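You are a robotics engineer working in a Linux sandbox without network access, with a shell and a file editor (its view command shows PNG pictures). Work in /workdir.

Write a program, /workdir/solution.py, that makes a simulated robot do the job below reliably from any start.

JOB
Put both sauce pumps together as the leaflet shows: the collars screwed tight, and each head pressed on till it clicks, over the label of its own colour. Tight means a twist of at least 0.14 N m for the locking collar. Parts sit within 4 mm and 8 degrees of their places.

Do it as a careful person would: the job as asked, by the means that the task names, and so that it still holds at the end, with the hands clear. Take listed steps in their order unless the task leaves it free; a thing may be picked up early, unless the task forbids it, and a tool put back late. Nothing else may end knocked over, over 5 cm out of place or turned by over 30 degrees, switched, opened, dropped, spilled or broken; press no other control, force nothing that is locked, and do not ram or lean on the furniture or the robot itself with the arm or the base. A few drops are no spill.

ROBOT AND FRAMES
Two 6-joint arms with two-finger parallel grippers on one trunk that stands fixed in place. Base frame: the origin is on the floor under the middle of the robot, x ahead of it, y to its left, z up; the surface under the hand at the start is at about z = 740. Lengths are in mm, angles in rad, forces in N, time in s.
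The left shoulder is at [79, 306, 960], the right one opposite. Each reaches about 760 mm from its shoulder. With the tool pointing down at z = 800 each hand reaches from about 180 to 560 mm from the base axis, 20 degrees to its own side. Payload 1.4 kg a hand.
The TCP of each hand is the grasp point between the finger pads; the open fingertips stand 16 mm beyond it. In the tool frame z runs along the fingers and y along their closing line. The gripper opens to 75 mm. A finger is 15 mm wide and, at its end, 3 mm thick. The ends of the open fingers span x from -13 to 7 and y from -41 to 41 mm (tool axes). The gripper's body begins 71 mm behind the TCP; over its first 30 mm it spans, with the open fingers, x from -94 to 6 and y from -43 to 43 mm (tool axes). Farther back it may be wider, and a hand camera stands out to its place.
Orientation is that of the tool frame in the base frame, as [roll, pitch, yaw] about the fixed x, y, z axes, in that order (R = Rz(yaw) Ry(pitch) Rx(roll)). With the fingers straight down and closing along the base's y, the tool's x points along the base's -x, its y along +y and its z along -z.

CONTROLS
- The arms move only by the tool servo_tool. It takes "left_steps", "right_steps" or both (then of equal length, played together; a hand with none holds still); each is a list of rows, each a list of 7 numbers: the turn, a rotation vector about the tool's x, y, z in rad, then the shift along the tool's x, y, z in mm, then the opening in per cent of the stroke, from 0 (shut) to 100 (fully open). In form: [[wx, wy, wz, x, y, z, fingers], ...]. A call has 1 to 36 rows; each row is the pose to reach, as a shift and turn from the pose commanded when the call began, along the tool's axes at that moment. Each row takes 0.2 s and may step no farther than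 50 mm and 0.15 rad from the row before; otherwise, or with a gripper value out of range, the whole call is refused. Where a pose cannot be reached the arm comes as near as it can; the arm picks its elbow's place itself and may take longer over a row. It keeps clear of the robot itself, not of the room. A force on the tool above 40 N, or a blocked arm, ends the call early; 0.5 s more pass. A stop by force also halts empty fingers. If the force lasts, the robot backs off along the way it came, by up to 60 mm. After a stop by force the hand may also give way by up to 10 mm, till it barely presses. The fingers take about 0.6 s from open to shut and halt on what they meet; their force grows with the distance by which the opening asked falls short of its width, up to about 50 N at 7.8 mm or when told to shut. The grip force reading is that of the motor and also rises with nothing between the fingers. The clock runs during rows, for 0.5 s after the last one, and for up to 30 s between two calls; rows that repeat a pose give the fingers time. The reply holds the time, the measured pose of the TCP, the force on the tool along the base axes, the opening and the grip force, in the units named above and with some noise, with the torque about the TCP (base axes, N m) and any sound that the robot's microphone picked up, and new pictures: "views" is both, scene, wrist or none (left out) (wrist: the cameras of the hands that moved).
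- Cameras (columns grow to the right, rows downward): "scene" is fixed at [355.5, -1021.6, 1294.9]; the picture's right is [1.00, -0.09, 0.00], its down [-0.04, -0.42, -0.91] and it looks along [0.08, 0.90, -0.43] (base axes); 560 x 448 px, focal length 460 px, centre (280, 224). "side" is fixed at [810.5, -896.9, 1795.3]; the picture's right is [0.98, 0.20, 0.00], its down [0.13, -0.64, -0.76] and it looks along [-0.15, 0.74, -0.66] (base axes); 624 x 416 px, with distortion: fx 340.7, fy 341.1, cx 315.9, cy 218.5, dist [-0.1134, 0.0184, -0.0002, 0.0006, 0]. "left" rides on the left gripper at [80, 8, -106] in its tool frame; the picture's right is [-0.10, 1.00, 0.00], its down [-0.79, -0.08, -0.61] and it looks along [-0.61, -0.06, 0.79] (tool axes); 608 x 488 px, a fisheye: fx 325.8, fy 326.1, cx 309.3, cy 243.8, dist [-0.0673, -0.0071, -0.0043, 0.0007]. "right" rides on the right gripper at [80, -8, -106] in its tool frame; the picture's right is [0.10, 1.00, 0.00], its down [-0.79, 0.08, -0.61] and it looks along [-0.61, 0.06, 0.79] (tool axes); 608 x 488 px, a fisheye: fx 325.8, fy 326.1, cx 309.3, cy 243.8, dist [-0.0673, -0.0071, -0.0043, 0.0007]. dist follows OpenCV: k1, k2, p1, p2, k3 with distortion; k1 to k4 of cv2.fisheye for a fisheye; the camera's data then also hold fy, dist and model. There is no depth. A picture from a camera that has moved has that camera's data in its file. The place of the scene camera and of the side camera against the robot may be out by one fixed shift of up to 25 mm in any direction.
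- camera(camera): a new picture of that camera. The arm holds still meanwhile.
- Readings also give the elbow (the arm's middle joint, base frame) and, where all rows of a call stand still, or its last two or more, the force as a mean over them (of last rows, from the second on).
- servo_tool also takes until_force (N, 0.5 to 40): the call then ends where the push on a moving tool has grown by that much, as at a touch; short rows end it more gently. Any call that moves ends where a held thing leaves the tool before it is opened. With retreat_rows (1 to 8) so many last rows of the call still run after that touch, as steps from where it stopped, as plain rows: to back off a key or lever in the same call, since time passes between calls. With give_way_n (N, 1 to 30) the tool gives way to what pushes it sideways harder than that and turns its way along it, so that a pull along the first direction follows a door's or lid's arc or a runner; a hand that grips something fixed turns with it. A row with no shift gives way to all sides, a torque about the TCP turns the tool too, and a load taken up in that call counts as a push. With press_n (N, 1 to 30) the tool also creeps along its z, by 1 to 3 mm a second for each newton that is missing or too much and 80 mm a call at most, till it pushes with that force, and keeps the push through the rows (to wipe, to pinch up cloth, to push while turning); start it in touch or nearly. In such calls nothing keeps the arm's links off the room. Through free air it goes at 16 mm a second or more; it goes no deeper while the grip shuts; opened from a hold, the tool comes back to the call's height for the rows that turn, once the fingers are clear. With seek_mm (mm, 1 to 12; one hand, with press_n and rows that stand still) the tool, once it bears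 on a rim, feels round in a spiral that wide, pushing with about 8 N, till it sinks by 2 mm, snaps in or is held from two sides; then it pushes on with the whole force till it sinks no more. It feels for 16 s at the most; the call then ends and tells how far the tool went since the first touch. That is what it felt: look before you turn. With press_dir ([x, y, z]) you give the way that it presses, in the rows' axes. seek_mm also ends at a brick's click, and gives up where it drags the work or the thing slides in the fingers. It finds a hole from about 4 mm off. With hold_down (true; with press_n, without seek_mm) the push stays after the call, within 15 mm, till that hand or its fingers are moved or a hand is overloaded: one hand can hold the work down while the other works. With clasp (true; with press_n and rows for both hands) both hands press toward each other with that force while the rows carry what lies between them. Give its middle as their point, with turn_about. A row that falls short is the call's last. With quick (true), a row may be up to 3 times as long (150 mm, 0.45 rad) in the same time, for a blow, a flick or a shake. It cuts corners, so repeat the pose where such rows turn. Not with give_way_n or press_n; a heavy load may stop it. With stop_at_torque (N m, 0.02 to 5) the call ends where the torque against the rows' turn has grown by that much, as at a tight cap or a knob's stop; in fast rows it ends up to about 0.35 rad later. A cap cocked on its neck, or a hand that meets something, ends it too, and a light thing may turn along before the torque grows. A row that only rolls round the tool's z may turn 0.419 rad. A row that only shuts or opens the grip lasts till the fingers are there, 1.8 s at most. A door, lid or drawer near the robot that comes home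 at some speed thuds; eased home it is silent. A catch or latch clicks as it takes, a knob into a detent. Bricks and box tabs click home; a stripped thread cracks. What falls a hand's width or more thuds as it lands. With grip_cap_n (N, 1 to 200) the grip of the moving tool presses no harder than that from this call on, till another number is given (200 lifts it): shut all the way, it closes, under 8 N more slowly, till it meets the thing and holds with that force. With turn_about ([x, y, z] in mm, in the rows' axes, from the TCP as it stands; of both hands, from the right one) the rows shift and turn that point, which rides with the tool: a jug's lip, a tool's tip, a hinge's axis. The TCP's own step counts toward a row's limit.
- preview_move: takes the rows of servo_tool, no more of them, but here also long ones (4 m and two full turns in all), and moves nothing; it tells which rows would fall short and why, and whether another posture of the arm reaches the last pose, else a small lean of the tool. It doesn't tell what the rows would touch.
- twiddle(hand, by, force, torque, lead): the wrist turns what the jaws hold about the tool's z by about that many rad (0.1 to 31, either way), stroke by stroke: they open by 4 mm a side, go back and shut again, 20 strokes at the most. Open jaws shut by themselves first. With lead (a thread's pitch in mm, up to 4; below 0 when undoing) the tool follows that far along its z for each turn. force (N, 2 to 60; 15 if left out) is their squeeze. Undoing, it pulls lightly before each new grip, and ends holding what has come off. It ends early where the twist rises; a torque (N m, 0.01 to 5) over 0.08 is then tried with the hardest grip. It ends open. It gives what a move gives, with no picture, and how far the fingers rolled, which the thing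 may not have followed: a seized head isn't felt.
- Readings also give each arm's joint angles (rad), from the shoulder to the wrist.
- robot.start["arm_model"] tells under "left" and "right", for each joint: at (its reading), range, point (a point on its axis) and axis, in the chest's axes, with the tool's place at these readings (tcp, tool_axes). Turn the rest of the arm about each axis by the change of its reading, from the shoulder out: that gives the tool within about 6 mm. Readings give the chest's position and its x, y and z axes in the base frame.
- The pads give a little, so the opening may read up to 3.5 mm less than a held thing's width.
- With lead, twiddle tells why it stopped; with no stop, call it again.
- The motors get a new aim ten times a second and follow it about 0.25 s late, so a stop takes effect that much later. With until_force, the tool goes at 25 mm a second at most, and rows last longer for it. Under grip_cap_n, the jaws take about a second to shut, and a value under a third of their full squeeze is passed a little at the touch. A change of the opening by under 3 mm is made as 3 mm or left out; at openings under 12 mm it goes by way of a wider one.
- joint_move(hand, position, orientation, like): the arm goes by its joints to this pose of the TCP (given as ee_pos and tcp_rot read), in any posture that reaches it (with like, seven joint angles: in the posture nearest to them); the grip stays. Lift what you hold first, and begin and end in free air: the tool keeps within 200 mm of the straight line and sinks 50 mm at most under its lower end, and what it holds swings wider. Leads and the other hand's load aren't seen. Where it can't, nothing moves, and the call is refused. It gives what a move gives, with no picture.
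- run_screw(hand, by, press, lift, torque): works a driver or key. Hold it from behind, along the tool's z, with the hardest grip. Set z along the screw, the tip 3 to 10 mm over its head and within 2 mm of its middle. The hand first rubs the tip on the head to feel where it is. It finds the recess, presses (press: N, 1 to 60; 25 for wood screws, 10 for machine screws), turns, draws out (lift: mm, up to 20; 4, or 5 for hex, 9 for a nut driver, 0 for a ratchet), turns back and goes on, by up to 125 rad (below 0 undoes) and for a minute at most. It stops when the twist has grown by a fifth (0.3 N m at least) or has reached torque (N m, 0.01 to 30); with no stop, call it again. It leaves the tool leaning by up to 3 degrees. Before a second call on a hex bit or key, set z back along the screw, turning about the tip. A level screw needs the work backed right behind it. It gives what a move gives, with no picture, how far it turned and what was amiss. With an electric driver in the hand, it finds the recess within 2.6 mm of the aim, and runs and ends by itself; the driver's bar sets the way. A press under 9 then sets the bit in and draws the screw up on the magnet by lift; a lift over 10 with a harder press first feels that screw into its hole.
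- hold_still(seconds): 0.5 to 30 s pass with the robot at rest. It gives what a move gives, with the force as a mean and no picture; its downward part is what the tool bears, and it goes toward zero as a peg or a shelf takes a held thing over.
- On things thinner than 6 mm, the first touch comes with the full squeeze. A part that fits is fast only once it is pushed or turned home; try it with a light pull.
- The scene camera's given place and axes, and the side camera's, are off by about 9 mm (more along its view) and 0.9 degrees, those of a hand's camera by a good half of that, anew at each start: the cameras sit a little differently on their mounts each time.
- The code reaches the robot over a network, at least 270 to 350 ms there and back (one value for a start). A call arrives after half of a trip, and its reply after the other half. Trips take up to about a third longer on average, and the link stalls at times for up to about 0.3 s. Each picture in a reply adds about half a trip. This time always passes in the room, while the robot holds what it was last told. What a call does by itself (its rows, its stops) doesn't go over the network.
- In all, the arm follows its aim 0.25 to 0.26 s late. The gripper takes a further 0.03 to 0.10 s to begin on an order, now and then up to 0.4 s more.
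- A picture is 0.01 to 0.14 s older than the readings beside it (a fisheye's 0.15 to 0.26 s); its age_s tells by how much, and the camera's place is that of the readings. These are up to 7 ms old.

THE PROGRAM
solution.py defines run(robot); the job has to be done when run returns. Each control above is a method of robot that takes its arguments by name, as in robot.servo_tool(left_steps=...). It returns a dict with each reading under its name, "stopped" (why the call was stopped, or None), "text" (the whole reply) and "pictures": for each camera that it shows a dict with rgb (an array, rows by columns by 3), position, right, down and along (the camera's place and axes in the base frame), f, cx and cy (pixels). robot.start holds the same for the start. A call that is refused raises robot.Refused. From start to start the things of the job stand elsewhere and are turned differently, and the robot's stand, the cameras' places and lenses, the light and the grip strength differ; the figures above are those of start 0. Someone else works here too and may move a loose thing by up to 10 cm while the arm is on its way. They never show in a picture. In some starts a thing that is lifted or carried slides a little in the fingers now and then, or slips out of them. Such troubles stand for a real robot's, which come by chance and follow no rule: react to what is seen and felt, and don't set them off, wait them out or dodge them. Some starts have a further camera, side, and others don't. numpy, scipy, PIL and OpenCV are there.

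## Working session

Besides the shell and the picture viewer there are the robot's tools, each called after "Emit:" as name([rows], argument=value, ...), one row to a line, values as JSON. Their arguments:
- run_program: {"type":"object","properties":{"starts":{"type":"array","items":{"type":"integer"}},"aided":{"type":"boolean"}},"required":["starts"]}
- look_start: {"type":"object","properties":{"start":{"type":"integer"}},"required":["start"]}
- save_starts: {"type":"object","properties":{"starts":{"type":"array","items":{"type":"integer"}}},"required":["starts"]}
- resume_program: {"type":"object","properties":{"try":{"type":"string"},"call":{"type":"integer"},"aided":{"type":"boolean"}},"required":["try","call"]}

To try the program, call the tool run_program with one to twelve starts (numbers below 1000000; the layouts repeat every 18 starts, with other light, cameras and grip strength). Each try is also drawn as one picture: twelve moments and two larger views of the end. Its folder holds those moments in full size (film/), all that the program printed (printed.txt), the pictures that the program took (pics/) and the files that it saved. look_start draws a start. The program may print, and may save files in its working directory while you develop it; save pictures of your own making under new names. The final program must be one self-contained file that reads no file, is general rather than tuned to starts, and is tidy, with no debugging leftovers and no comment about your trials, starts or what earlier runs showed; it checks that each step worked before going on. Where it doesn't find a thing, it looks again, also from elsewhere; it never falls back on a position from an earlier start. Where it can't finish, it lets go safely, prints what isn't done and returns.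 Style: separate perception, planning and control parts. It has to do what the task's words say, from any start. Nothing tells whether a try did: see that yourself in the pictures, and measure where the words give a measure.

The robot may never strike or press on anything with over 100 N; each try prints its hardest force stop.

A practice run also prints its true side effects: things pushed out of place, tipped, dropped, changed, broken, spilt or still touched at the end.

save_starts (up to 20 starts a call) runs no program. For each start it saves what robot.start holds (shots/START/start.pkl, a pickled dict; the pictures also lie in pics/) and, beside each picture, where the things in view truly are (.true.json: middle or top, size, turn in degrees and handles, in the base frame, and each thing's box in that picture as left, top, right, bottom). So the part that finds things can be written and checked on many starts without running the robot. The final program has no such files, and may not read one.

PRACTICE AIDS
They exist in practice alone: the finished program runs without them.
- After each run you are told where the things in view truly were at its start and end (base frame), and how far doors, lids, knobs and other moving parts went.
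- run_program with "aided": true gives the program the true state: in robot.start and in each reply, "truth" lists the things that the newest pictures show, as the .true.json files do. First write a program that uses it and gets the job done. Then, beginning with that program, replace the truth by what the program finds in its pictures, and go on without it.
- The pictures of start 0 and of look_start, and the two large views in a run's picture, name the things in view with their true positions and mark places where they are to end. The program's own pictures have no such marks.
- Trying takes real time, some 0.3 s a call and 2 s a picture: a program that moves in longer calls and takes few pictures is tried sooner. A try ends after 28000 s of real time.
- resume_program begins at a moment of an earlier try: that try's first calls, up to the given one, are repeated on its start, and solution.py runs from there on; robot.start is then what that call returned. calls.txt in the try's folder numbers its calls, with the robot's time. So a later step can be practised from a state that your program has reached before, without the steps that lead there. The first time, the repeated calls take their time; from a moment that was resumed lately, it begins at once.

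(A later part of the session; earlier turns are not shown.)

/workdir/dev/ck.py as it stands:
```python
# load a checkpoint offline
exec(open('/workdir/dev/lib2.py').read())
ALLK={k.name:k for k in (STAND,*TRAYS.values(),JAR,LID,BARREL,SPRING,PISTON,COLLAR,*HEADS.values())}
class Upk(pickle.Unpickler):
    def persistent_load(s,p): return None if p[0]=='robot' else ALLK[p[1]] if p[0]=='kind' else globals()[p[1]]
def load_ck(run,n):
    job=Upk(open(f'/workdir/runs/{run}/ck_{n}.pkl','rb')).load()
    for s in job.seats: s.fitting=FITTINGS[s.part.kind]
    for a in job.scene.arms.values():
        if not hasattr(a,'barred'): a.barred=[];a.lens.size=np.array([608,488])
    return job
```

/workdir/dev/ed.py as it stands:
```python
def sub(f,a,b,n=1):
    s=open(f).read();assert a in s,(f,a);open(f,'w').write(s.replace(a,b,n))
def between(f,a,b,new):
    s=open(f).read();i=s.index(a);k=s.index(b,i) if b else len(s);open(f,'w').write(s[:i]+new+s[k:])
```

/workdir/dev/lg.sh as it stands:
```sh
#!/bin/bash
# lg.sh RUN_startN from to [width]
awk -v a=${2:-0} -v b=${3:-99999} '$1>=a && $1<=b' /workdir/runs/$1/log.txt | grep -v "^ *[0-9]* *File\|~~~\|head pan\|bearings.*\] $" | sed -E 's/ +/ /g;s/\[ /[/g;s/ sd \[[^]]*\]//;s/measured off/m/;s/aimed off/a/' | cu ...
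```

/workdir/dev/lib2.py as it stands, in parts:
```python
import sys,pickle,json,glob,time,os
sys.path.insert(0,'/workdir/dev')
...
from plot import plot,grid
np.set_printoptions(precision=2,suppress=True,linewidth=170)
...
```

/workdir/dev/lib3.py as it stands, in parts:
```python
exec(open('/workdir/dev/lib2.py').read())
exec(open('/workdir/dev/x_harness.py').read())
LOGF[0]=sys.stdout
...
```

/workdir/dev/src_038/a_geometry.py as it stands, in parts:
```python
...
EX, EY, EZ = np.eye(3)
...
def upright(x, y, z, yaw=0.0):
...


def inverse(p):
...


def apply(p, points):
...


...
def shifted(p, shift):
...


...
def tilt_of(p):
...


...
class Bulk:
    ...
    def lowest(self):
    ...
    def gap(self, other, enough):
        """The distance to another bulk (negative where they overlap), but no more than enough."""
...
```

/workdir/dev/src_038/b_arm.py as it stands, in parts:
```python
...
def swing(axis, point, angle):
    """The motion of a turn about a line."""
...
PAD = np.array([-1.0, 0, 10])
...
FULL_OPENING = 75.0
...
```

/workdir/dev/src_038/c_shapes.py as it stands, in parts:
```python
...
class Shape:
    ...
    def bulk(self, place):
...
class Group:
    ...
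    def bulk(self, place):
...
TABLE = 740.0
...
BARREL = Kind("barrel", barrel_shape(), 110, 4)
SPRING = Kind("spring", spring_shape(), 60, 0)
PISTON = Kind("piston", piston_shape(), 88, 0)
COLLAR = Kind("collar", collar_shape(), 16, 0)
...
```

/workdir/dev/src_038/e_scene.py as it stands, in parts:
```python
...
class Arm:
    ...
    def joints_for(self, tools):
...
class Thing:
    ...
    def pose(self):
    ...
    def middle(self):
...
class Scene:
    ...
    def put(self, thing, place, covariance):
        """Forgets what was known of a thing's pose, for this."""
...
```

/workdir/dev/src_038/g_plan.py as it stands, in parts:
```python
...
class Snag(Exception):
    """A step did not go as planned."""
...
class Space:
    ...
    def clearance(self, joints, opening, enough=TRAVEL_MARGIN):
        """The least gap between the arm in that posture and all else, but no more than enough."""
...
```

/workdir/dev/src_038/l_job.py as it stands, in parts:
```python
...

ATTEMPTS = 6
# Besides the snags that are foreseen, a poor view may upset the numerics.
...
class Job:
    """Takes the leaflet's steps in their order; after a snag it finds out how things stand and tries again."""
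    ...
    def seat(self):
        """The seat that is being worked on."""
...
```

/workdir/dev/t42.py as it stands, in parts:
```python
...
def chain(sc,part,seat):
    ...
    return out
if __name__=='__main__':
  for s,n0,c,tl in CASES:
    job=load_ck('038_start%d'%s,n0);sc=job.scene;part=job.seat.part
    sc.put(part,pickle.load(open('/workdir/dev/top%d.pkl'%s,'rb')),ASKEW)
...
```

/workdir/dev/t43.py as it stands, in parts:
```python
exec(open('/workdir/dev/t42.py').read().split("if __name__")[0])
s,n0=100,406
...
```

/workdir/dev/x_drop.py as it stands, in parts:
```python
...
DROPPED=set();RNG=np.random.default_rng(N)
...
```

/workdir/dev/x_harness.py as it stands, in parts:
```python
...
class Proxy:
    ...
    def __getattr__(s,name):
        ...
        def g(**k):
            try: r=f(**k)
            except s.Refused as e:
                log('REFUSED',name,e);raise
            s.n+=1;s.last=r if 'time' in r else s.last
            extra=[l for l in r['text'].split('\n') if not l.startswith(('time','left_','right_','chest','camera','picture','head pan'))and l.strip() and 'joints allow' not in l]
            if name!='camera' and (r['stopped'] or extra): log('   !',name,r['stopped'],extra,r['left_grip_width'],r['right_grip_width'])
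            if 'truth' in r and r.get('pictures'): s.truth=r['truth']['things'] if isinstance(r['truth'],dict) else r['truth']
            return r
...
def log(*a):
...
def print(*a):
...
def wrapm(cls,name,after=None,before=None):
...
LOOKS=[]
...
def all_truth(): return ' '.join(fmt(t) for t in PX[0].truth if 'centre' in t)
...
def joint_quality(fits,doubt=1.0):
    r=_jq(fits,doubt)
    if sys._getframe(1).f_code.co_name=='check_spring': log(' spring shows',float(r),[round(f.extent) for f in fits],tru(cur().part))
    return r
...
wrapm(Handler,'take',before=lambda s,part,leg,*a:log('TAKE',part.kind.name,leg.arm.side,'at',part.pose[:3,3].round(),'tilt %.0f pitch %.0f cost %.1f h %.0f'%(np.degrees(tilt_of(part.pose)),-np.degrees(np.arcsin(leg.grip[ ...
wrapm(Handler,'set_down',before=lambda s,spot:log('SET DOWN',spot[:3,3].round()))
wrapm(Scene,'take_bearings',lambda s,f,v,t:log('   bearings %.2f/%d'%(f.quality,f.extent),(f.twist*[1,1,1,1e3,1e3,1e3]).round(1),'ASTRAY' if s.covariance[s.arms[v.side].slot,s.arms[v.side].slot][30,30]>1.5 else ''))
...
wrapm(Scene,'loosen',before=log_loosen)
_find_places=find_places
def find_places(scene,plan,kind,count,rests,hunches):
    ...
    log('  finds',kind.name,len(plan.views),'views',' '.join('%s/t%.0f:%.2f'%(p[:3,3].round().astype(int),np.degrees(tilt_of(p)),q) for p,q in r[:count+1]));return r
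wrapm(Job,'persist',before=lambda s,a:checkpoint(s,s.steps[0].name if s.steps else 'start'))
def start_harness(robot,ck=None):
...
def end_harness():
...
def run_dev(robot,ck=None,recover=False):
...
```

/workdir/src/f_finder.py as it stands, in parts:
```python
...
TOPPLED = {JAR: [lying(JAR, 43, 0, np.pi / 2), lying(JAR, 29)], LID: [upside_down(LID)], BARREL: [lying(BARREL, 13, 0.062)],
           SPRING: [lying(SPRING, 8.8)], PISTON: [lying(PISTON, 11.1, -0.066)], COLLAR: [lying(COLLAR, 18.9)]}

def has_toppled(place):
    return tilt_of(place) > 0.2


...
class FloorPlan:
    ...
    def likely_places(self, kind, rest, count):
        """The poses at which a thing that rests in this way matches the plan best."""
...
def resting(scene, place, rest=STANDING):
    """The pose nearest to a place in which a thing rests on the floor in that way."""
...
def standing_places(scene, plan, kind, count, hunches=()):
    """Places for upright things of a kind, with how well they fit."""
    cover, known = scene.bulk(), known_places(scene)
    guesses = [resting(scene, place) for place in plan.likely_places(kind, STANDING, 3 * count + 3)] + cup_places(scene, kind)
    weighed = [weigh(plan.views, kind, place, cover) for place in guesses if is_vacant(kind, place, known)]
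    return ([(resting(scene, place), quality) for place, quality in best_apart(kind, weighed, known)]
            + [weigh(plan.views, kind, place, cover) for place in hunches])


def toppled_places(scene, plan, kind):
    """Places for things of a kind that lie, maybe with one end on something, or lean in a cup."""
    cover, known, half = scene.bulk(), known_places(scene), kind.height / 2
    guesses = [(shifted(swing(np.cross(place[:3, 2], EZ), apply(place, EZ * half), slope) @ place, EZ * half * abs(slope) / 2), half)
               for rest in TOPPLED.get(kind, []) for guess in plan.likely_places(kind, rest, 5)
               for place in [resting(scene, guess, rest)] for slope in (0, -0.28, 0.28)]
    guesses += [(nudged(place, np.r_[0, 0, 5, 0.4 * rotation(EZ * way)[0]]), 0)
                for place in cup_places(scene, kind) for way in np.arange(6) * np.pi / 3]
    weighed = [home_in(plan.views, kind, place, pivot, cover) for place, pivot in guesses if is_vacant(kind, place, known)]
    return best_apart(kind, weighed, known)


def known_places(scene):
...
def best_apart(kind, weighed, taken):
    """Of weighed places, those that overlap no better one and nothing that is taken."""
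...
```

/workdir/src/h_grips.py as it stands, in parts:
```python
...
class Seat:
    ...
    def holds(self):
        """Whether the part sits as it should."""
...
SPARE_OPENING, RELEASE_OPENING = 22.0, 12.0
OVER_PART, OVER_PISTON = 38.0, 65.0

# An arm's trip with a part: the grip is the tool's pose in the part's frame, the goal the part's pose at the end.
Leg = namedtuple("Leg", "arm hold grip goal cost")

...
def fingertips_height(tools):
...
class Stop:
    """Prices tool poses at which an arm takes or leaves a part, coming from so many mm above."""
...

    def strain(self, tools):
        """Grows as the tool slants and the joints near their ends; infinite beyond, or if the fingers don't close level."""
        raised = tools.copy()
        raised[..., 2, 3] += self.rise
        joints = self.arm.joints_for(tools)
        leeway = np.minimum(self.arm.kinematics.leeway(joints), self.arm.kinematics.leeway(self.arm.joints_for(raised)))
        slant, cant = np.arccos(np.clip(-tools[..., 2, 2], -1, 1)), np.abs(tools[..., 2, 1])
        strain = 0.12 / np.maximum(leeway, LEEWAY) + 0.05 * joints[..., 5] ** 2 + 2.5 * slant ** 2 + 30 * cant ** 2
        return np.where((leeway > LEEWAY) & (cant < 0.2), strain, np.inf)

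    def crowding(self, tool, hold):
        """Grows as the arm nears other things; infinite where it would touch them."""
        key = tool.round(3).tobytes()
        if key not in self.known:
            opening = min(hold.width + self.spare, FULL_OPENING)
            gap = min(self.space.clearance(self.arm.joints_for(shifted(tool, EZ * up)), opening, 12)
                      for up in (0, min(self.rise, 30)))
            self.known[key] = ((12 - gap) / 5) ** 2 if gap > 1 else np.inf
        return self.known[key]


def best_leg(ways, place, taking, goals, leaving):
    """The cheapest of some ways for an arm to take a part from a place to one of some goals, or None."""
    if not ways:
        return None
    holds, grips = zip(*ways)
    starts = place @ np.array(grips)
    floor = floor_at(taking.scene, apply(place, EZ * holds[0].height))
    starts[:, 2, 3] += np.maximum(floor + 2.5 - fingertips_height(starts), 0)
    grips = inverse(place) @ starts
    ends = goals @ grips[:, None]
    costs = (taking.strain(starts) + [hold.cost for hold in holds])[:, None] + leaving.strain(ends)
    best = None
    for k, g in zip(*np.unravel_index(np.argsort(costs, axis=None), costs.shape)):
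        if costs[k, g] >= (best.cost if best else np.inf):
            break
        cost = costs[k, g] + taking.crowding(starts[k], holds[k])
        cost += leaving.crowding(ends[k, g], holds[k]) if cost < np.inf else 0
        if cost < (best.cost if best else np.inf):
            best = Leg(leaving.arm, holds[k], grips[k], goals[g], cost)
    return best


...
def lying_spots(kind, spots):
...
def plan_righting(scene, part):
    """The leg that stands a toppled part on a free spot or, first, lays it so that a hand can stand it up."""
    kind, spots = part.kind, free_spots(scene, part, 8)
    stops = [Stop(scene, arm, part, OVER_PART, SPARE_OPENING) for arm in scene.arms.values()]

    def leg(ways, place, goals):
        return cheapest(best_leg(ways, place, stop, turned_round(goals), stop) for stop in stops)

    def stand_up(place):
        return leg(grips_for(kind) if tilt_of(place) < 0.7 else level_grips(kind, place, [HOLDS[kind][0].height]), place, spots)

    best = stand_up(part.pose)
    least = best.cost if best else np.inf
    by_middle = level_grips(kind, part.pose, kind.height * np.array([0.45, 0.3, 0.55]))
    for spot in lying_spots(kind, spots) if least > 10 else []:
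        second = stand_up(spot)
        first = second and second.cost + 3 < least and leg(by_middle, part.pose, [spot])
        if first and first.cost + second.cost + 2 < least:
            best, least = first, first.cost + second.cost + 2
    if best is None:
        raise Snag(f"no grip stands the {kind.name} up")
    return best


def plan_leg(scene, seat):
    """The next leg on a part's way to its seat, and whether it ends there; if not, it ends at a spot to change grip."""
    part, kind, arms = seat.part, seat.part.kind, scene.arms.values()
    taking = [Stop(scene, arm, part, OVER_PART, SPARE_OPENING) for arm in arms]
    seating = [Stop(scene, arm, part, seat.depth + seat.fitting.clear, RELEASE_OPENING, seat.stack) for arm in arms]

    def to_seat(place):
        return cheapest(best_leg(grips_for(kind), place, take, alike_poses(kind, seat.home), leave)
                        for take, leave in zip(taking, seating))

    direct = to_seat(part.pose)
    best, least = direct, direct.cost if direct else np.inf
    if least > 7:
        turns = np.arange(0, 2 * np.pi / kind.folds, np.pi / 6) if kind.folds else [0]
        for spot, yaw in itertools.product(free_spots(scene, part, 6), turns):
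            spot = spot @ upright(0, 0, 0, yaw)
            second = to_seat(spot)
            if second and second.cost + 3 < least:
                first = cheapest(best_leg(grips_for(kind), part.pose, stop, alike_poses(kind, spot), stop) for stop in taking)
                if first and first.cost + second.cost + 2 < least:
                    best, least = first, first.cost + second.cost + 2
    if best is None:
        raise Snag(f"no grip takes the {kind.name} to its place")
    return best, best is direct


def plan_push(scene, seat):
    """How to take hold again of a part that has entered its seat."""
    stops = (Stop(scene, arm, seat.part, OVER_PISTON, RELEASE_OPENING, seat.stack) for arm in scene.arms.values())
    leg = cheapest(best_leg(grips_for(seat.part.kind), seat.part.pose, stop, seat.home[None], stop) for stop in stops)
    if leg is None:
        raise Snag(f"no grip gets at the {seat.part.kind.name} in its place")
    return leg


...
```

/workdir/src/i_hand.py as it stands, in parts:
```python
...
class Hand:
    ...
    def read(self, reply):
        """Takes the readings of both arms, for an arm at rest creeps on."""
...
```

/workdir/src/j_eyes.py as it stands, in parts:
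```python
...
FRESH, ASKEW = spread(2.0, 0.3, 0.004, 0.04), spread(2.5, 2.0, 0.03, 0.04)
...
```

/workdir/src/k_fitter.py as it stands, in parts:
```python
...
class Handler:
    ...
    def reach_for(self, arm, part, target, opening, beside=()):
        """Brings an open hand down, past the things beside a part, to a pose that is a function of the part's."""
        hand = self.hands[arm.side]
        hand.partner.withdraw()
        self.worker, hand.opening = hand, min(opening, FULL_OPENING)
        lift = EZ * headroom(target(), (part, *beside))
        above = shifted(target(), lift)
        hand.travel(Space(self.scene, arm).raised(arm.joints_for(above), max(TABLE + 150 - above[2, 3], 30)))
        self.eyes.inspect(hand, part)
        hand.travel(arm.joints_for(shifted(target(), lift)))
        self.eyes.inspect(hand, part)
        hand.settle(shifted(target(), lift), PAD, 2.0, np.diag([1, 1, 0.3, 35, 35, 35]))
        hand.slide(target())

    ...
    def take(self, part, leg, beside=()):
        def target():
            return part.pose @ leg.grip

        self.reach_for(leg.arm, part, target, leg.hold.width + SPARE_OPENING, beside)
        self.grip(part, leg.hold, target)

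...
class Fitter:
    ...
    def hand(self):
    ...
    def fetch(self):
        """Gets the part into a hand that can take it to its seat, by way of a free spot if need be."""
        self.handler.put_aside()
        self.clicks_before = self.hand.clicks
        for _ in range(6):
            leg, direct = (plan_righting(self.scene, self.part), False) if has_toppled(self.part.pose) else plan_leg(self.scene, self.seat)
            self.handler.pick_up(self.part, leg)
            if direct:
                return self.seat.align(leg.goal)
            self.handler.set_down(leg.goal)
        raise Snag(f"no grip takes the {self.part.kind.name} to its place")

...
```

```bash
cd /workdir && export OMP_NUM_THREADS=1 OPENBLAS_NUM_THREADS=1; python - <<'E'
exec(open('dev/ed.py').read())
f='src/f_finder.py'
sub(f,'''def has_toppled(place):''','''def propped(kind, place, slope):
    """The pose of a lying part with one end raised to such a slope."""
    tipped = swing(np.cross(place[:3, 2], EZ), apply(place, EZ * kind.height / 2), slope) @ place
    return shifted(tipped, EZ * 0.4 * kind.height * abs(slope))


def has_toppled(place):''')
between(f,'    cover, known, half = scene.bulk(), known_places(scene), kind.height / 2','    guesses += [(nudged','''    cover, known = scene.bulk(), known_places(scene)
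    guesses = [(propped(kind, resting(scene, place, rest), slope), kind.height / 2) for rest in TOPPLED.get(kind, [])
               for place in plan.likely_places(kind, rest, 5) for slope in (0, -0.28, 0.28)]
''')
f='src/h_grips.py'
between(f,'    for spot in lying_spots(kind, spots) if least > 10 else []:','    if best is None:\n        raise Snag(f"no grip stands','''    for spot in lying_spots(kind, spots) if least > 10 else []:
        second = stand_up(spot)
        for slope in (0, -0.3, 0.3):
            later = (second.cost if second else np.inf) + 2 + 20 * abs(slope)
            first = later + 1 < least and leg(by_middle, part.pose, [propped(kind, spot, slope)])
            if first and first.cost + later < least:
                best, least = first, first.cost + later
''')
E
python dev/t41.py;python dev/t42.py | head -20
```

```text
== 100 (661, 414, 767) 106 [661. 412. 765.] t106 0.65 | [ 602. -238.  800.] t23 0.00 12 s
== 100 (661, 414, 767) 106 [660. 412. 767.] t105 0.69 | [588. 384. 795.] t27 0.20 | [ 602. -238.  800.] t23 0.00 10 s
== 101 (520, 364, 801) 16 [511. 367. 802.] t17 0.55 | [432. 251. 776.] t93 0.20 7 s
== 101 (520, 364, 801) 16 [511. 367. 803.] t17 0.49 | [367. 227. 766.] t94 0.33 | [393. 233. 764.] t86 0.27 9 s
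== 103 (519, -328, 767) 95 [ 517. -333.  767.] t95 0.59 15 s
== 104 (546, 339, 799) 32 [547. 338. 800.] t32 0.62 | [444. 246. 753.] t87 0.27 | [ 501. -290.  806.] t24 0.23 8 s
== 104 (546, 339, 799) 32 [548. 338. 799.] t32 0.57 | [567. 308. 757.] t72 0.23 | [582. 392. 784.] t70 0.23 14 s
100
   left h61 slant 40->43 goal [355. 204. 775.] t104 cost 5.5 9s
   left h50 slant 10->7 goal [363. 194. 755.] t86 cost 0.6 8s
   left h95 slant 30->56 goal [476. -34. 770.] t0 cost 3.9 0s
   left h95 slant 30->30 goal [510. 160. 809.] t0 cost 2.0 0s
101
   left h95 slant 13->30 goal [289. -44. 770.] t0 cost 1.3 0s
   left h95 slant 10->10 goal [439. 100. 810.] t0 cost 1.0 0s
103
   right h33 slant 10->18 goal [ 297. -150.  755.] t86 cost 1.0 9s
   left h95 slant 40->46 goal [ 285. -128.  770.] t0 cost 3.4 0s
   left h95 slant 10->10 goal [305.  55. 809.] t0 cost 1.1 0s
104
   left h95 slant 19->50 goal [491.  87. 770.] t0 cost 3.1 0s
   left h95 slant 20->20 goal [307.  82. 811.] t0 cost 1.2 0s
[[-2.58  3.02]
 [-1.54  2.06]
 [ 0.03  3.05]
 [-1.54  1.54]
 [ 0.03  3.11]
```

```bash
cd /workdir && export OMP_NUM_THREADS=1 OPENBLAS_NUM_THREADS=1; cat > dev/t44.py <<'E'
exec(open('/workdir/dev/t42.py').read().split("if __name__")[0])
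rng=np.random.default_rng(int(sys.argv[1]))
for s in sys.argv[2:]:
    cks=[(int(l.split()[0]),l) for l in open('/workdir/runs/038_start%s/log.txt'%s) if 'CHECKPOINT fitting' in l and any(k in l for k in('barrel','spring','piston'))]
    for n,l in cks:
        job=load_ck('038_start'+s,n);sc=job.scene;part=job.seat.part;kind=part.kind
        for _ in range(50):
            a=rng.uniform(0,6.28);d=kind.height/2+rng.uniform(10,60)
            p=resting(sc,upright(part.pose[0,3]+d*np.cos(a),part.pose[1,3]+d*np.sin(a),0,a+rng.normal()*.4)@TOPPLED[kind][0],TOPPLED[kind][0])
            if kind.shape.bulk(p).gap(sc.bulk([part]),1)>-.5: break
        sc.put(part,p,ASKEW)
        print(s,kind.name,part.middle.round(),' || '.join(chain(sc,part,job.seat)),flush=True)
E
(python dev/t44.py 1 8 9 12 > /tmp/a1.txt &  python dev/t44.py 2 16 17 9 > /tmp/a2.txt; wait); cat /tmp/a1.txt /tmp/a2.txt | sed 's/goal //g;s/slant //g;s/  */ /g' | cut -c1-250
```

```text
8 barrel [451. 425. 760.] left h95 30->56 [276. 365. 774.] t0 cost 4.9 1s || left h95 20->20 [435. 75. 809.] t0 cost 1.2 0s
8 barrel [ 312. -457. 756.] right h33 nan->nan [426. -60. 755.] t86 cost 3.2 14s || right h95 40->46 [ 301. -310. 774.] t0 cost 3.3 0s || right h95 20->20 [331. 69. 809.] t0 cost 1.3 0s
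8 spring [434. 353. 753.] no grip stands the spring up
8 spring [ 467. -243. 753.] no grip stands the spring up
8 piston [320. 381. 752.] left h60 40->54 [276. 365. 774.] t0 cost 4.1 0s || left h60 10->10 [433. 76. 875.] t0 cost 1.1 0s
8 piston [ 309. -322. 752.] right h40 0->0 [ 308. -323. 753.] t94 cost 0.4 16s || right h60 40->54 [ 301. -310. 774.] t0 cost 4.1 0s || right h60 20->20 [329. 68. 875.] t0 cost 1.3 0s
9 barrel [ 474. -369. 756.] right h95 40->46 [352. 16. 770.] t0 cost 3.4 0s || left h95 10->10 [373. 127. 810.] t0 cost 0.9 0s
9 barrel [609. 597. 760.] no grip stands the barrel up
9 spring [521. -16. 749.] left h33 20->20 [352. 16. 749.] t90 cost 2.8 11s || left h44 40->50 [477. 16. 770.] t0 cost 4.4 1s || left h44 20->20 [374. 128. 884.] t0 cost 1.1 0s
9 spring [506. 465. 753.] no grip stands the spring up
9 piston [ 489. -102. 752.] right h26 10->10 [365. 9. 749.] t94 cost 3.2 10s || left h60 30->64 [477. 16. 770.] t0 cost 5.6 1s || left h60 20->20 [374. 128. 876.] t0 cost 1.2 0s
9 piston [478. 599. 752.] left h48 0->0 [366. 16. 749.] t94 cost 1.9 11s || right h60 40->54 [352. 16. 770.] t0 cost 4.6 0s || left h60 10->10 [395. 231. 875.] t0 cost 0.8 0s
12 barrel [ 410. -231. 760.] right h95 40->46 [ 347. -215. 774.] t0 cost 3.5 0s || right h95 20->20 [361. 80. 809.] t0 cost 1.8 0s
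12 barrel [433. 555. 760.] left h95 30->56 [522. 160. 770.] t0 cost 4.0 0s || left h95 20->20 [343. 185. 809.] t0 cost 1.2 0s
12 spring [418. -98. 753.] right h27 10->10 [ 397. -240. 753.] t90 cost 1.9 16s || right h44 40->50 [ 347. -215. 774.] t0 cost 3.7 0s || right h44 20->20 [360. 78. 883.] t0 cost 1.3 0s
12 spring [417. 448. 753.] left h18 0->0 [472. 160. 749.] t90 cost 1.3 15s || left h44 40->50 [472. 160. 770.] t0 cost 4.2 1s || left h44 10->10 [342. 186. 883.] t0 cost 0.7 0s
12 piston [ 474. -163. 752.] no grip stands the piston up
12 piston [353. 446. 752.] no grip stands the piston up
16 barrel [574. 519. 760.] left h33 10->10 [319. 191. 755.] t86 cost 3.6 9s || left h95 30->56 [391. -47. 770.] t0 cost 3.9 0s || left h95 20->20 [439. 101. 809.] t0 cost 1.2 0s
16 barrel [ 463. -297. 760.] right h95 40->46 [441. -47. 770.] t0 cost 3.4 0s || left h95 20->20 [340. 64. 810.] t0 cost 1.3 0s
16 spring [509. 393. 753.] left h27 0->0 [341. 203. 749.] t90 cost 1.1 13s || left h44 40->50 [341. 203. 770.] t0 cost 4.3 1s || left h44 10->10 [438. 101. 883.] t0 cost 0.8 0s
16 spring [ 497. -135. 749.] no grip stands the spring up
16 piston [514. 522. 752.] left h40 0->0 [353. 210. 749.] t94 cost 1.3 12s || left h60 40->54 [341. 203. 770.] t0 cost 4.5 1s || left h60 10->10 [437. 102. 875.] t0 cost 1.0 0s
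16 piston [ 513. -341. 752.] right h48 0->0 [434. -35. 749.] t94 cost 1.4 12s || right h60 40->54 [391. -47. 770.] t0 cost 4.8 1s || left h60 10->10 [340. 63. 875.] t0 cost 1.0 0s
17 barrel [ 297. -462. 756.] no grip stands the barrel up
17 barrel [430. 426. 760.] left h95 40->46 [316. 211. 770.] t0 cost 3.4 0s || left h95 10->10 [392. 99. 809.] t0 cost 0.9 0s
17 spring [ 470. -258. 753.] no grip stands the spring up
17 spring [535. 302. 753.] left h33 10->10 [316. 211. 749.] t90 cost 2.3 16s || right h44 40->50 [491. 11. 770.] t0 cost 4.4 2s || left h44 20->20 [392. 98. 883.] t0 cost 1.3 0s
17 piston [ 493. -312. 752.] right h48 0->0 [ 409. -101. 749.] t94 cost 3.5 14s || left h60 40->54 [316. 211. 770.] t0 cost 4.8 1s || left h60 10->10 [329. 15. 876.] t0 cost 0.8 0s
17 piston [480. 427. 752.] left h48 10->10 [323. 223. 749.] t94 cost 1.4 14s || right h60 40->54 [416. -89. 770.] t0 cost 4.4 1s || left h60 20->20 [390. 99. 875.] t0 cost 1.4 0s
9 barrel [ 618. -346. 756.] right h61 30->30 [465. -6. 755.] t86 cost 2.8 9s || left h95 30->56 [477. 16. 770.] t0 cost 4.6 0s || left h95 20->20 [373. 127. 810.] t0 cost 1.2 0s
9 barrel [531. 548. 760.] no grip stands the barrel up
9 spring [506. -11. 749.] left h18 20->20 [502. 66. 749.] t90 cost 3.6 10s || left h44 40->50 [477. 16. 770.] t0 cost 4.4 0s || left h44 20->20 [374. 128. 884.] t0 cost 1.1 0s
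9 spring [608. 465. 753.] left h18 30->30 [502. 66. 749.] t90 cost 2.6 10s || right h44 40->50 [502. 66. 770.] t0 cost 5.2 0s || left h44 10->10 [395. 231. 884.] t0 cost 1.2 0s
9 piston [ 476. -224. 752.] right h60 40->54 [352. 16. 770.] t0 cost 4.1 0s || left h60 10->10 [374. 128. 876.] t0 cost 0.8 0s
9 piston [426. 546. 752.] left h60 50->44 [477. 16. 770.] t0 cost 7.2 1s || left h60 20->20 [395. 231. 875.] t0 cost 1.2 0s<string>:4: RuntimeWarning: invalid value encountered in arccos
```

```bash
cd /workdir && export OMP_NUM_THREADS=1 OPENBLAS_NUM_THREADS=1; python - <<'E'
exec(open('dev/ed.py').read())
f='dev/x_harness.py'
between(f,'_find_places=find_places','wrapm(Job,','''def logged(fn):
    def g(scene,plan,kind,*a):
        r=fn(scene,plan,kind,*a)
        log('  finds',fn.__name__[:5],kind.name,len(plan.views),'views',' '.join('%s/t%.0f:%.2f'%(apply(p,EZ*kind.height/2).round().astype(int),np.degrees(tilt_of(p)),q) for p,q in sorted(r,key=lambda e:-e[1])[:3]));return r
    return g
standing_places,toppled_places=logged(standing_places),logged(toppled_places)
''')
sub(f,"if sys._getframe(1).f_code.co_name=='check_spring': log(","if sys._getframe(1).f_code.co_name=='check_spring': LOOKS.extend(dict(n=-PX[0].n-k/10,dummy=1) for k in range(len(fits)));log(")
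sub(f,"if name!='camera' and (r['stopped'] or extra)","extra=[l for l in extra if not l.startswith('stops so far')]\n            if name!='camera' and (r['stopped'] or extra)")
sub(f,"log('SET DOWN',spot[:3,3].round()))","log('SET DOWN',spot[:3,3].round(),'tilt %.0f'%np.degrees(tilt_of(spot))),after=lambda s,r,spot:log('   now',all_truth()))")
sub('src/l_job.py','ATTEMPTS = 6','ATTEMPTS = 8')
open('dev/x_res.py','w').write('''
CK={100:406,101:264,103:245,104:333}
DROPPED|={(k,c) for k in ('jar','lid','barrel') for c in ('red','yellow')}
def stop_here(s):
    if s.part.kind is COLLAR: end_harness();raise SystemExit
def run(robot):
    work=Job.work
    def short(job):
        job.steps=[s for s in job.steps if s.seat.part.kind in (BARREL,SPRING,PISTON)];work(job)
    Job.work=short
    run_dev(robot,'/workdir/runs/038_start%d/ck_%d.pkl'%(N,CK[N]),True)
''')
E
dev/build.sh dev/x_harness.py dev/x_drop.py dev/x_res.py; awk 'length>130 {print FILENAME": "FNR}' src/*.py
```

```text
2918 solution.py
src/k_fitter.py: 160
```

Emit:
resume_program(try="038_start103", call=245, aided=true)

```text
start 103: the program ran to its end; ended at 1483 s after 227 calls; force stops 0; side effects: none; picture: runs/039_start103/film.png
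truly, at the start (base frame, mm): sauce pump stand middle [363.0, 66.0, 765.0], turned 8.0 degrees; sauce jar middle [454.0, 373.0, 796.0], turned -95.0 degrees; jar lid middle [304.0, 387.0, 754.0], turned -95.0 degrees; pump barrel middle [461.0, 290.0, 799.0], turned -95.0 degrees; pump spring middle [415.0, 221.0, 774.0], turned -95.0 degrees; pump piston middle [367.0, 299.0, 788.0], turned -95.0 degrees; sauce jar middle [412.0, -426.0, 796.0], turned 91.0 degrees; jar lid middle [248.0, -383.0, 754.0], turned -153.0 degrees; pump barrel middle [462.0, -329.0, 799.0], turned -93.0 degrees; pump spring middle [425.0, -254.0, 774.0], turned -93.0 degrees; pump piston middle [367.0, -325.0, 788.0], turned -93.0 degrees; locking collar middle [326.0, 234.0, 752.0], turned -5.0 degrees; yellow pump head middle [256.0, -302.0, 758.0], turned -93.0 degrees; locking collar middle [335.0, -255.0, 752.0], turned -3.0 degrees; red pump head middle [253.0, 291.0, 758.0], turned -95.0 degrees; right sauce pump tray middle [362.0, -336.0, 749.0], turned -93.0 degrees
truly, at the end (base frame, mm): sauce pump stand middle [363.0, 66.0, 765.0], turned 8.0 degrees; sauce jar middle [413.0, 74.0, 798.0], turned -172.0 degrees; jar lid middle [413.0, 74.0, 855.0], turned -172.0 degrees; pump barrel middle [412.0, 75.0, 834.0], turned -172.0 degrees; pump spring middle [415.0, 221.0, 774.0], turned -95.0 degrees; pump piston middle [367.0, 299.0, 788.0], turned -95.0 degrees; sauce jar middle [310.0, 58.0, 798.0], turned -172.0 degrees; jar lid middle [310.0, 58.0, 855.0], turned 7.0 degrees; pump barrel middle [309.0, 58.0, 834.0], turned -173.0 degrees; pump spring middle [433.0, -218.0, 753.0], turned 88.0 degrees; pump piston middle [367.0, -324.0, 788.0], turned -92.0 degrees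; locking collar middle [326.0, 234.0, 752.0], turned -5.0 degrees; yellow pump head middle [256.0, -301.0, 758.0], turned -92.0 degrees; locking collar middle [335.0, -255.0, 752.0], turned -2.0 degrees; red pump head middle [253.0, 291.0, 758.0], turned -95.0 degrees; right sauce pump tray middle [362.0, -336.0, 749.0], turned -92.0 degrees
403 Snag: dropped on purpose: spring
423 Snag: the spring is not where it was
454 Snag: the fingers did not close on the spring
472 Snag: no grip stands the spring up
472 Snag: no grip stands the spring up
472 Snag: no grip stands the spring up
472 Snag: no grip stands the spring up
472 Snag: no grip stands the spring up
472 Giving up: 8 attempts were in vain
472 Not done: fitting the yellow pump's spring; fitting the red pump's spring; fitting the yellow pump's piston; fitting the red pump's piston
```

```bash
cd /workdir; dev/lg.sh 039_start103 245 310 200 | grep -v "look\| a \[\|lowered" | cut -c1-260; echo ...; dev/lg.sh 039_start103 392 472 330 | grep -v " a \[\|lowered\|CHECK" | sed -E 's/(truth|now).*(spr \[4[0-9][0-9] -[^a-z]*y[-0-9]* t[0-9]*).*/\1 \2/' | head -70
```

```text
 260 finds stand barrel 5 views [581 -112 795]/t0:0.21 [324 -343 799]/t0:0.19 [458 -337 799]/t0:0.17
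 260 finds toppl barrel 5 views [517 -333 766]/t94:0.56
 263 CHECKPOINT fitting the yellow pump's barrel rss 177 t 801.6 wall 510 cpu 20
 263 TAKE barrel right at [462. -330. 771.] tilt 94 pitch 76 cost 1.1 h 33
 269 SHIFTED barrel
 273 gripped 25.0 29.5 place [35.9 -0. 1.5] F [1.8 0.3 -0.6] M [0. 0.03 0. ]
 275 SET DOWN [312. -176. 753.] tilt 86
 286 now sta [363 66 765] y8 t0 jar [413 74 798] y-172 t0 lid [413 74 855] y-172 t0 bar [461 290 799] y-95 t0 spr [415 221 774] y-95 t0 pis [367 299 788] y-95 t0 jar [310 57 798] y-172 t0 lid [310 57 
 286 TAKE barrel left at [313. -175. 752.] tilt 87 pitch -47 cost 3.5 h 95
 296 gripped 25.0 29.3 place [-72.7 0. 77.9] F [-0.4 0.3 0.5] M [-0.02 -0.01 0.02]
 298 SET DOWN [285. -128. 740.] tilt 0
...
 393 look r *spring:0.86/25
 395 look r *spring:0.69/36
 397 look r *spring:0.78/43
 398 gripped 16.8 15.7 place [16.4 -0. 58.9] F [0.5 -0.9 4.7] M [0.03 0.03 -0.04]
 400 look r *spring:0.77/39
 401 DROP spring 5 [425. -257. 799.]
 403 >>> Snag: dropped on purpose: spring
 403 at do > maybe_drop
 403 truth spr [433 -220 753] y87 t90
 407 look r 
 409 look r yellowh:0.49/37
 411 look r 
 414 look r 
 414 finds stand spring 4 views [416 -252 774]/t0:0.47 [445 -266 774]/t0:0.31 [365 -298 774]/t0:0.25
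 416 look r 
 416 finds toppl spring 4 views [420 -254 760]/t13:0.45 [449 -474 755]/t106:0.12
 418 look r 
 419 TAKE spring right at [426. -254. 731.] tilt 13 pitch -0 cost 0.5 h 44
 421 look r *spring:0.18/15
 423 look r *spring:0.31/33
 423 >>> Snag: the spring is not where it was
 423 at do > fetch > pick_up > take > reach_for > inspect
 423 truth spr [433 -220 753] y87 t90
 427 look r 
 430 look r 
 432 look r 
 434 look r 
 436 look r 
 436 finds stand spring 5 views [307 56 907]/t0:0.43 [308 55 920]/t0:0.41 [421 -259 774]/t0:0.29
 439 look l 
 439 finds toppl spring 5 views [427 -223 752]/t98:0.68 [429 -252 772]/t22:0.39 [203 -355 758]/t74:0.12
 442 look r 
 443 TAKE spring right at [457. -225. 756.] tilt 98 pitch -58 cost 10.9 h 44
 445 look r *spring:0.66/34
 447 look r *spring:0.53/40
 449 look r *spring:0.65/36
 454 >>> Snag: the fingers did not close on the spring
 454 at do > fetch > pick_up > take > grip
 454 truth spr [433 -220 753] y87 t90
 459 look r 
 461 look r 
 463 look r 
 465 look r 
 468 look r 
 468 finds stand spring 5 views [741 -61 770]/t0:0.29 [423 -260 774]/t0:0.27 [384 -353 774]/t0:0.16
 468 finds toppl spring 5 views [430 -223 753]/t89:0.74 [419 -242 777]/t38:0.39 [517 -312 751]/t90:0.13
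 471 look r 
 472 >>> Snag: no grip stands the spring up
 472 at do > fetch > plan_righting
 472 truth spr [433 -218 753] y88 t90
 472 >>> Snag: no grip stands the spring up
 472 at do > fetch > plan_righting
 472 truth spr [433 -218 753] y88 t90
 472 >>> Snag: no grip stands the spring up
 472 at do > fetch > plan_righting
 472 truth spr [433 -218 753] y88 t90
 472 >>> Snag: no grip stands the spring up
 472 at do > fetch > plan_righting
 472 truth spr [433 -218 753] y88 t90
 472 >>> Snag: no grip stands the spring up
 472 at do > fetch > plan_righting
 472 truth spr [433 -218 753] y88 t90
 472 >>> Giving up: 8 attempts were in vain
 472 >>> Not done: fitting the yellow pump's spring; fitting the red pump's spring; fitting the yellow pump's piston; fitting the red pump's piston
```

```bash
cd /workdir && export OMP_NUM_THREADS=1 OPENBLAS_NUM_THREADS=1; dev/lg.sh 039_start103 298 392 150 | grep "TAKE\|gripped\|Done\|Snag\|SET"; grep "^ 45[0-4]" runs/039_start103/log.txt | cut -c1-200 | head; ZF=0.5 python dev/vw.py 039_start103 445,447,449,471 60 4 01 4; cat > /tmp/t.py <<'E'
exec(open('/workdir/dev/ck.py').read())
job=load_ck('039_start103',454);a=job.scene.arms['right'];p=job.seat.part
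print(a.stance.opening,a.tool,p.pose,apply(inverse(p.pose),apply(a.tool,PAD)),fingertips_height(a.tool))
E
python /tmp/t.py
```

```text
 298 SET DOWN [285. -128. 740.] tilt 0
 312 TAKE barrel left at [282. -126. 740.] tilt 0 pitch 10 cost 1.1 h 95
 320 gripped 25.7 29.3 place [17.2 -0. 110.4] F [1.9 -1.5 -0.7] M [0.04 0. 0.01]
 353 >>> Done: fitting the yellow pump's barrel
 353 TAKE barrel left at [455. 290. 745.] tilt 0 pitch 10 cost 0.9 h 95
 360 gripped 25.7 28.9 place [16.9 -0. 110.5] F [-1. -0.4 4.2] M [-0.05 0.02 -0.07]
 390 >>> Done: fitting the red pump's barrel
 390 TAKE spring right at [422. -259. 743.] tilt 1 pitch 20 cost 1.1 h 44
 454 >>> Snag: the fingers did not close on the spring
 454     at do > fetch > pick_up > take > grip
 454     truth sta [363  66 765] y8 t0 jar [413  74 798] y-172 t0 lid [413  74 855] y-172 t0 bar [412  75 834] y-172 t0 pis [367 299 788] y-95 t0 jar [310  58 798] y-172 t0 lid [310  58 855] y7 t0 bar
 454 CHECKPOINT snag rss 223 t 1405.1 wall 1137 cpu 99
20.4 [[  -0.82    0.13    0.56  405.42]
 [   0.1     0.99   -0.07 -218.49]
 [  -0.56   -0.     -0.83  766.7 ]
 [   0.      0.      0.      1.  ]] [[   0.04   -0.13   -0.99  458.48]
 [   0.11   -0.99    0.13 -226.09]
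 [  -0.99   -0.11   -0.03  752.93]
 [   0.      0.      0.      1.  ]] [-7.32 -1.52 46.96] 749.5299730593205
```

View /workdir/v/a.jpg

```text
read_image /workdir/v/a.jpg failed: ret.returncode=1, ret.stderr=b'convert: the picture is 9728x3904 pixels; each side may be at most 4096\n'
```

```bash
cd /workdir && export OMP_NUM_THREADS=1 OPENBLAS_NUM_THREADS=1; ZF=0.5 python dev/vw.py 039_start103 445,447,449 70 3 10 2; python -c "
import cv2;print(cv2.imread('/workdir/v/a.jpg').shape)"
```

```text
(1008, 840, 3)
```

View /workdir/v/a.jpg

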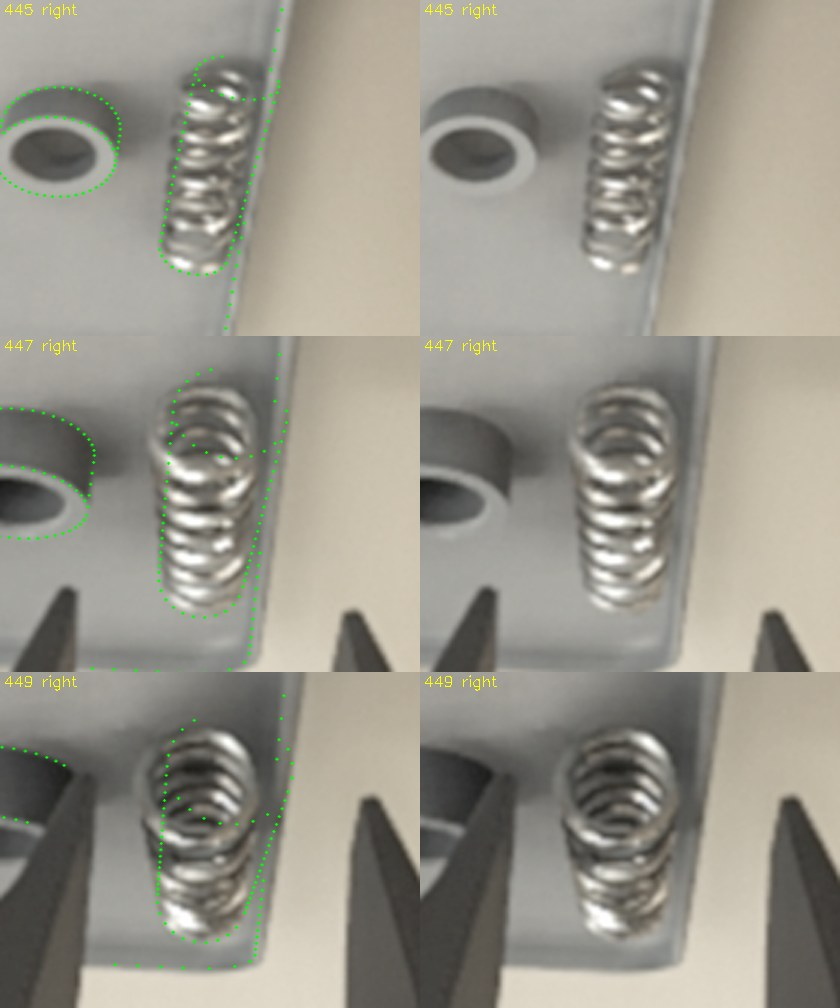

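```bash
cd /workdir && export OMP_NUM_THREADS=1 OPENBLAS_NUM_THREADS=1; python - <<'E'
exec(open('dev/ed.py').read())
f='src/h_grips.py'
sub(f,'''            opening = min(hold.width + self.spare, FULL_OPENING)
            gap = min(self.space.clearance(self.arm.joints_for(shifted(tool, EZ * up)), opening, 12)
                      for up in (0, min(self.rise, 30)))
''','''            gap, wide = 12, self.opening(hold)
            for up, opening in ((0, wide), (min(self.rise, 30), wide), (0, hold.width)):
                gap = self.space.clearance(self.arm.joints_for(shifted(tool, EZ * up)), opening, gap) if gap > 1 else gap
''')
sub(f,'''    def strain(self, tools):''','''    def opening(self, hold):
        return min(hold.width + self.spare, FULL_OPENING)

    def strain(self, tools):''')
sub(f,'''# An arm's trip with a part: the grip is the tool's pose in the part's frame, the goal the part's pose at the end.
Leg = namedtuple("Leg", "arm hold grip goal cost")''','''# An arm's trip with a part: the grip is the tool's pose in the part's frame, the goal the part's pose at the end.
Leg = namedtuple("Leg", "arm hold opening grip goal cost")''')
sub(f,'Leg(leaving.arm, holds[k], grips[k], goals[g], cost)','Leg(leaving.arm, holds[k], taking.opening(holds[k]), grips[k], goals[g], cost)')
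sub(f,'''    stops = [Stop(scene, arm, part, OVER_PART, SPARE_OPENING) for arm in scene.arms.values()]

    def leg(''','''    stops = [Stop(scene, arm, part, OVER_PART, RELEASE_OPENING) for arm in scene.arms.values()]

    def leg(''')
sub(f,'if least > 10 else []','if least > 7 else []')
sub(f,'stops = (Stop(scene, arm, seat.part, OVER_PISTON, RELEASE_OPENING, seat.stack) for arm','stops = (Stop(scene, arm, seat.part, OVER_PISTON, SPARE_OPENING, seat.stack) for arm')
sub(f,'''    part, kind, arms = seat.part, seat.part.kind, scene.arms.values()
    taking''','''    part, kind, arms = seat.part, seat.part.kind, scene.arms.values()
    if has_toppled(part.pose):
        return plan_righting(scene, part), False
    taking''')
f='src/k_fitter.py'
sub(f,'(plan_righting(self.scene, self.part), False) if has_toppled(self.part.pose) else plan_leg(self.scene, self.seat)','plan_leg(self.scene, self.seat)')
sub(f,'target, leg.hold.width + SPARE_OPENING, beside)','target, leg.opening, beside)')
sub(f,'self.worker, hand.opening = hand, min(opening, FULL_OPENING)','self.worker, hand.opening = hand, opening')
f='src/f_finder.py'
sub(f,'''    return best_apart(kind, weighed, known)
''','''    return best_apart(kind, [(place, quality) for place, quality in weighed
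                             if -5 < kind.shape.bulk(place).lowest() - TABLE < 14], known)
''')
open('dev/x_res.py','w').write('''
CK={100:406,101:264,103:245,104:333}
DROPPED|={(k,c) for k in ('jar','lid','barrel') for c in ('red','yellow')}
def run(robot):
    work=Job.work
    def short(job):
        job.steps=job.steps[:1];work(job)
    Job.work=short
    run_dev(robot,'/workdir/runs/038_start%d/ck_%d.pkl'%(N,CK[N]),True)
''')
E
python dev/t42.py | head -16; cat dev/t34.py; python dev/t34.py 8 12 2>&1 | tail -32 | cut -c1-150; dev/build.sh dev/x_harness.py dev/x_drop.py dev/x_res.py; awk 'length>130 {print FILENAME": "FNR}' src/*.py
```

```text
100
   left h61 slant 40->43 goal [355. 204. 775.] t104 cost 5.1 8s
   left h33 slant 10->7 goal [363. 194. 755.] t86 cost 0.5 8s
   left h95 slant 30->56 goal [476. -34. 770.] t0 cost 3.7 0s
   left h95 slant 30->30 goal [510. 160. 809.] t0 cost 2.0 0s
101
   left h95 slant 13->30 goal [289. -44. 770.] t0 cost 1.3 0s
   left h95 slant 10->10 goal [439. 100. 810.] t0 cost 1.0 0s
103
   right h33 slant 10->18 goal [ 297. -150.  755.] t86 cost 1.0 9s
   left h95 slant 40->46 goal [ 285. -128.  770.] t0 cost 3.4 0s
   left h95 slant 10->10 goal [305.  55. 809.] t0 cost 1.1 0s
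104
   left h95 slant 19->50 goal [491.  87. 770.] t0 cost 3.1 0s
   left h95 slant 20->20 goal [307.  82. 811.] t0 cost 1.2 0s
[[-2.58  3.02]
# offline smoke test of the planners
exec(open('/workdir/dev/lib2.py').read())
for s in map(int,sys.argv[1:]):
    d=pickle.load(open(f'shots/{s}/start.pkl','rb'));sc=Scene(d)
    for k,p in start_truth(s): sc.add(k,p,spread(1,.3,.003,.01))
    stand=sc.things[0];t0=time.time();o=[]
    for seat in plan_seats(sc,stand):
        part=seat.part
        try:
            leg,direct=plan_leg(sc,seat)
            o.append('%s%s%d:%.0f'%('' if direct else '*',leg.arm.side[0],round(np.degrees(np.arcsin(leg.grip[2,0])*-1)),leg.cost))
            p0=part.place;part.place=inverse(leg.grip);part.holder=leg.arm
            try: plan_parking(sc,part,leg.hold)
            except Snag: o[-1]+='!park'
            part.holder=None
        except Snag as e: o.append('NONE')
        part.place=seat.at(-seat.depth*.6)
        assert seat.has_entered()
        try: plan_push(sc,seat)
        except Snag: o[-1]+='!push'
        if part.kind is COLLAR: plan_stroke(sc,seat)
        seat.go_farther();part.place=seat.home;assert seat.holds();seat.bind(sc)
    print(s,' '.join(o),round(time.time()-t0))
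8 l10:1 r10:1 l0:1 r0:2 l20:1 r20:1 l10:1 r20:1 l20:1 r20:1 l10:1 r20:1 r-30:3 l10:1 4
12 r20:1 l20:1 r10:1 l0:0 r20:2 l10:1 r20:1 l10:1 r20:2 l10:1 l10:1 l10:1 l0:2 l-10:1 3
2922 solution.py
```

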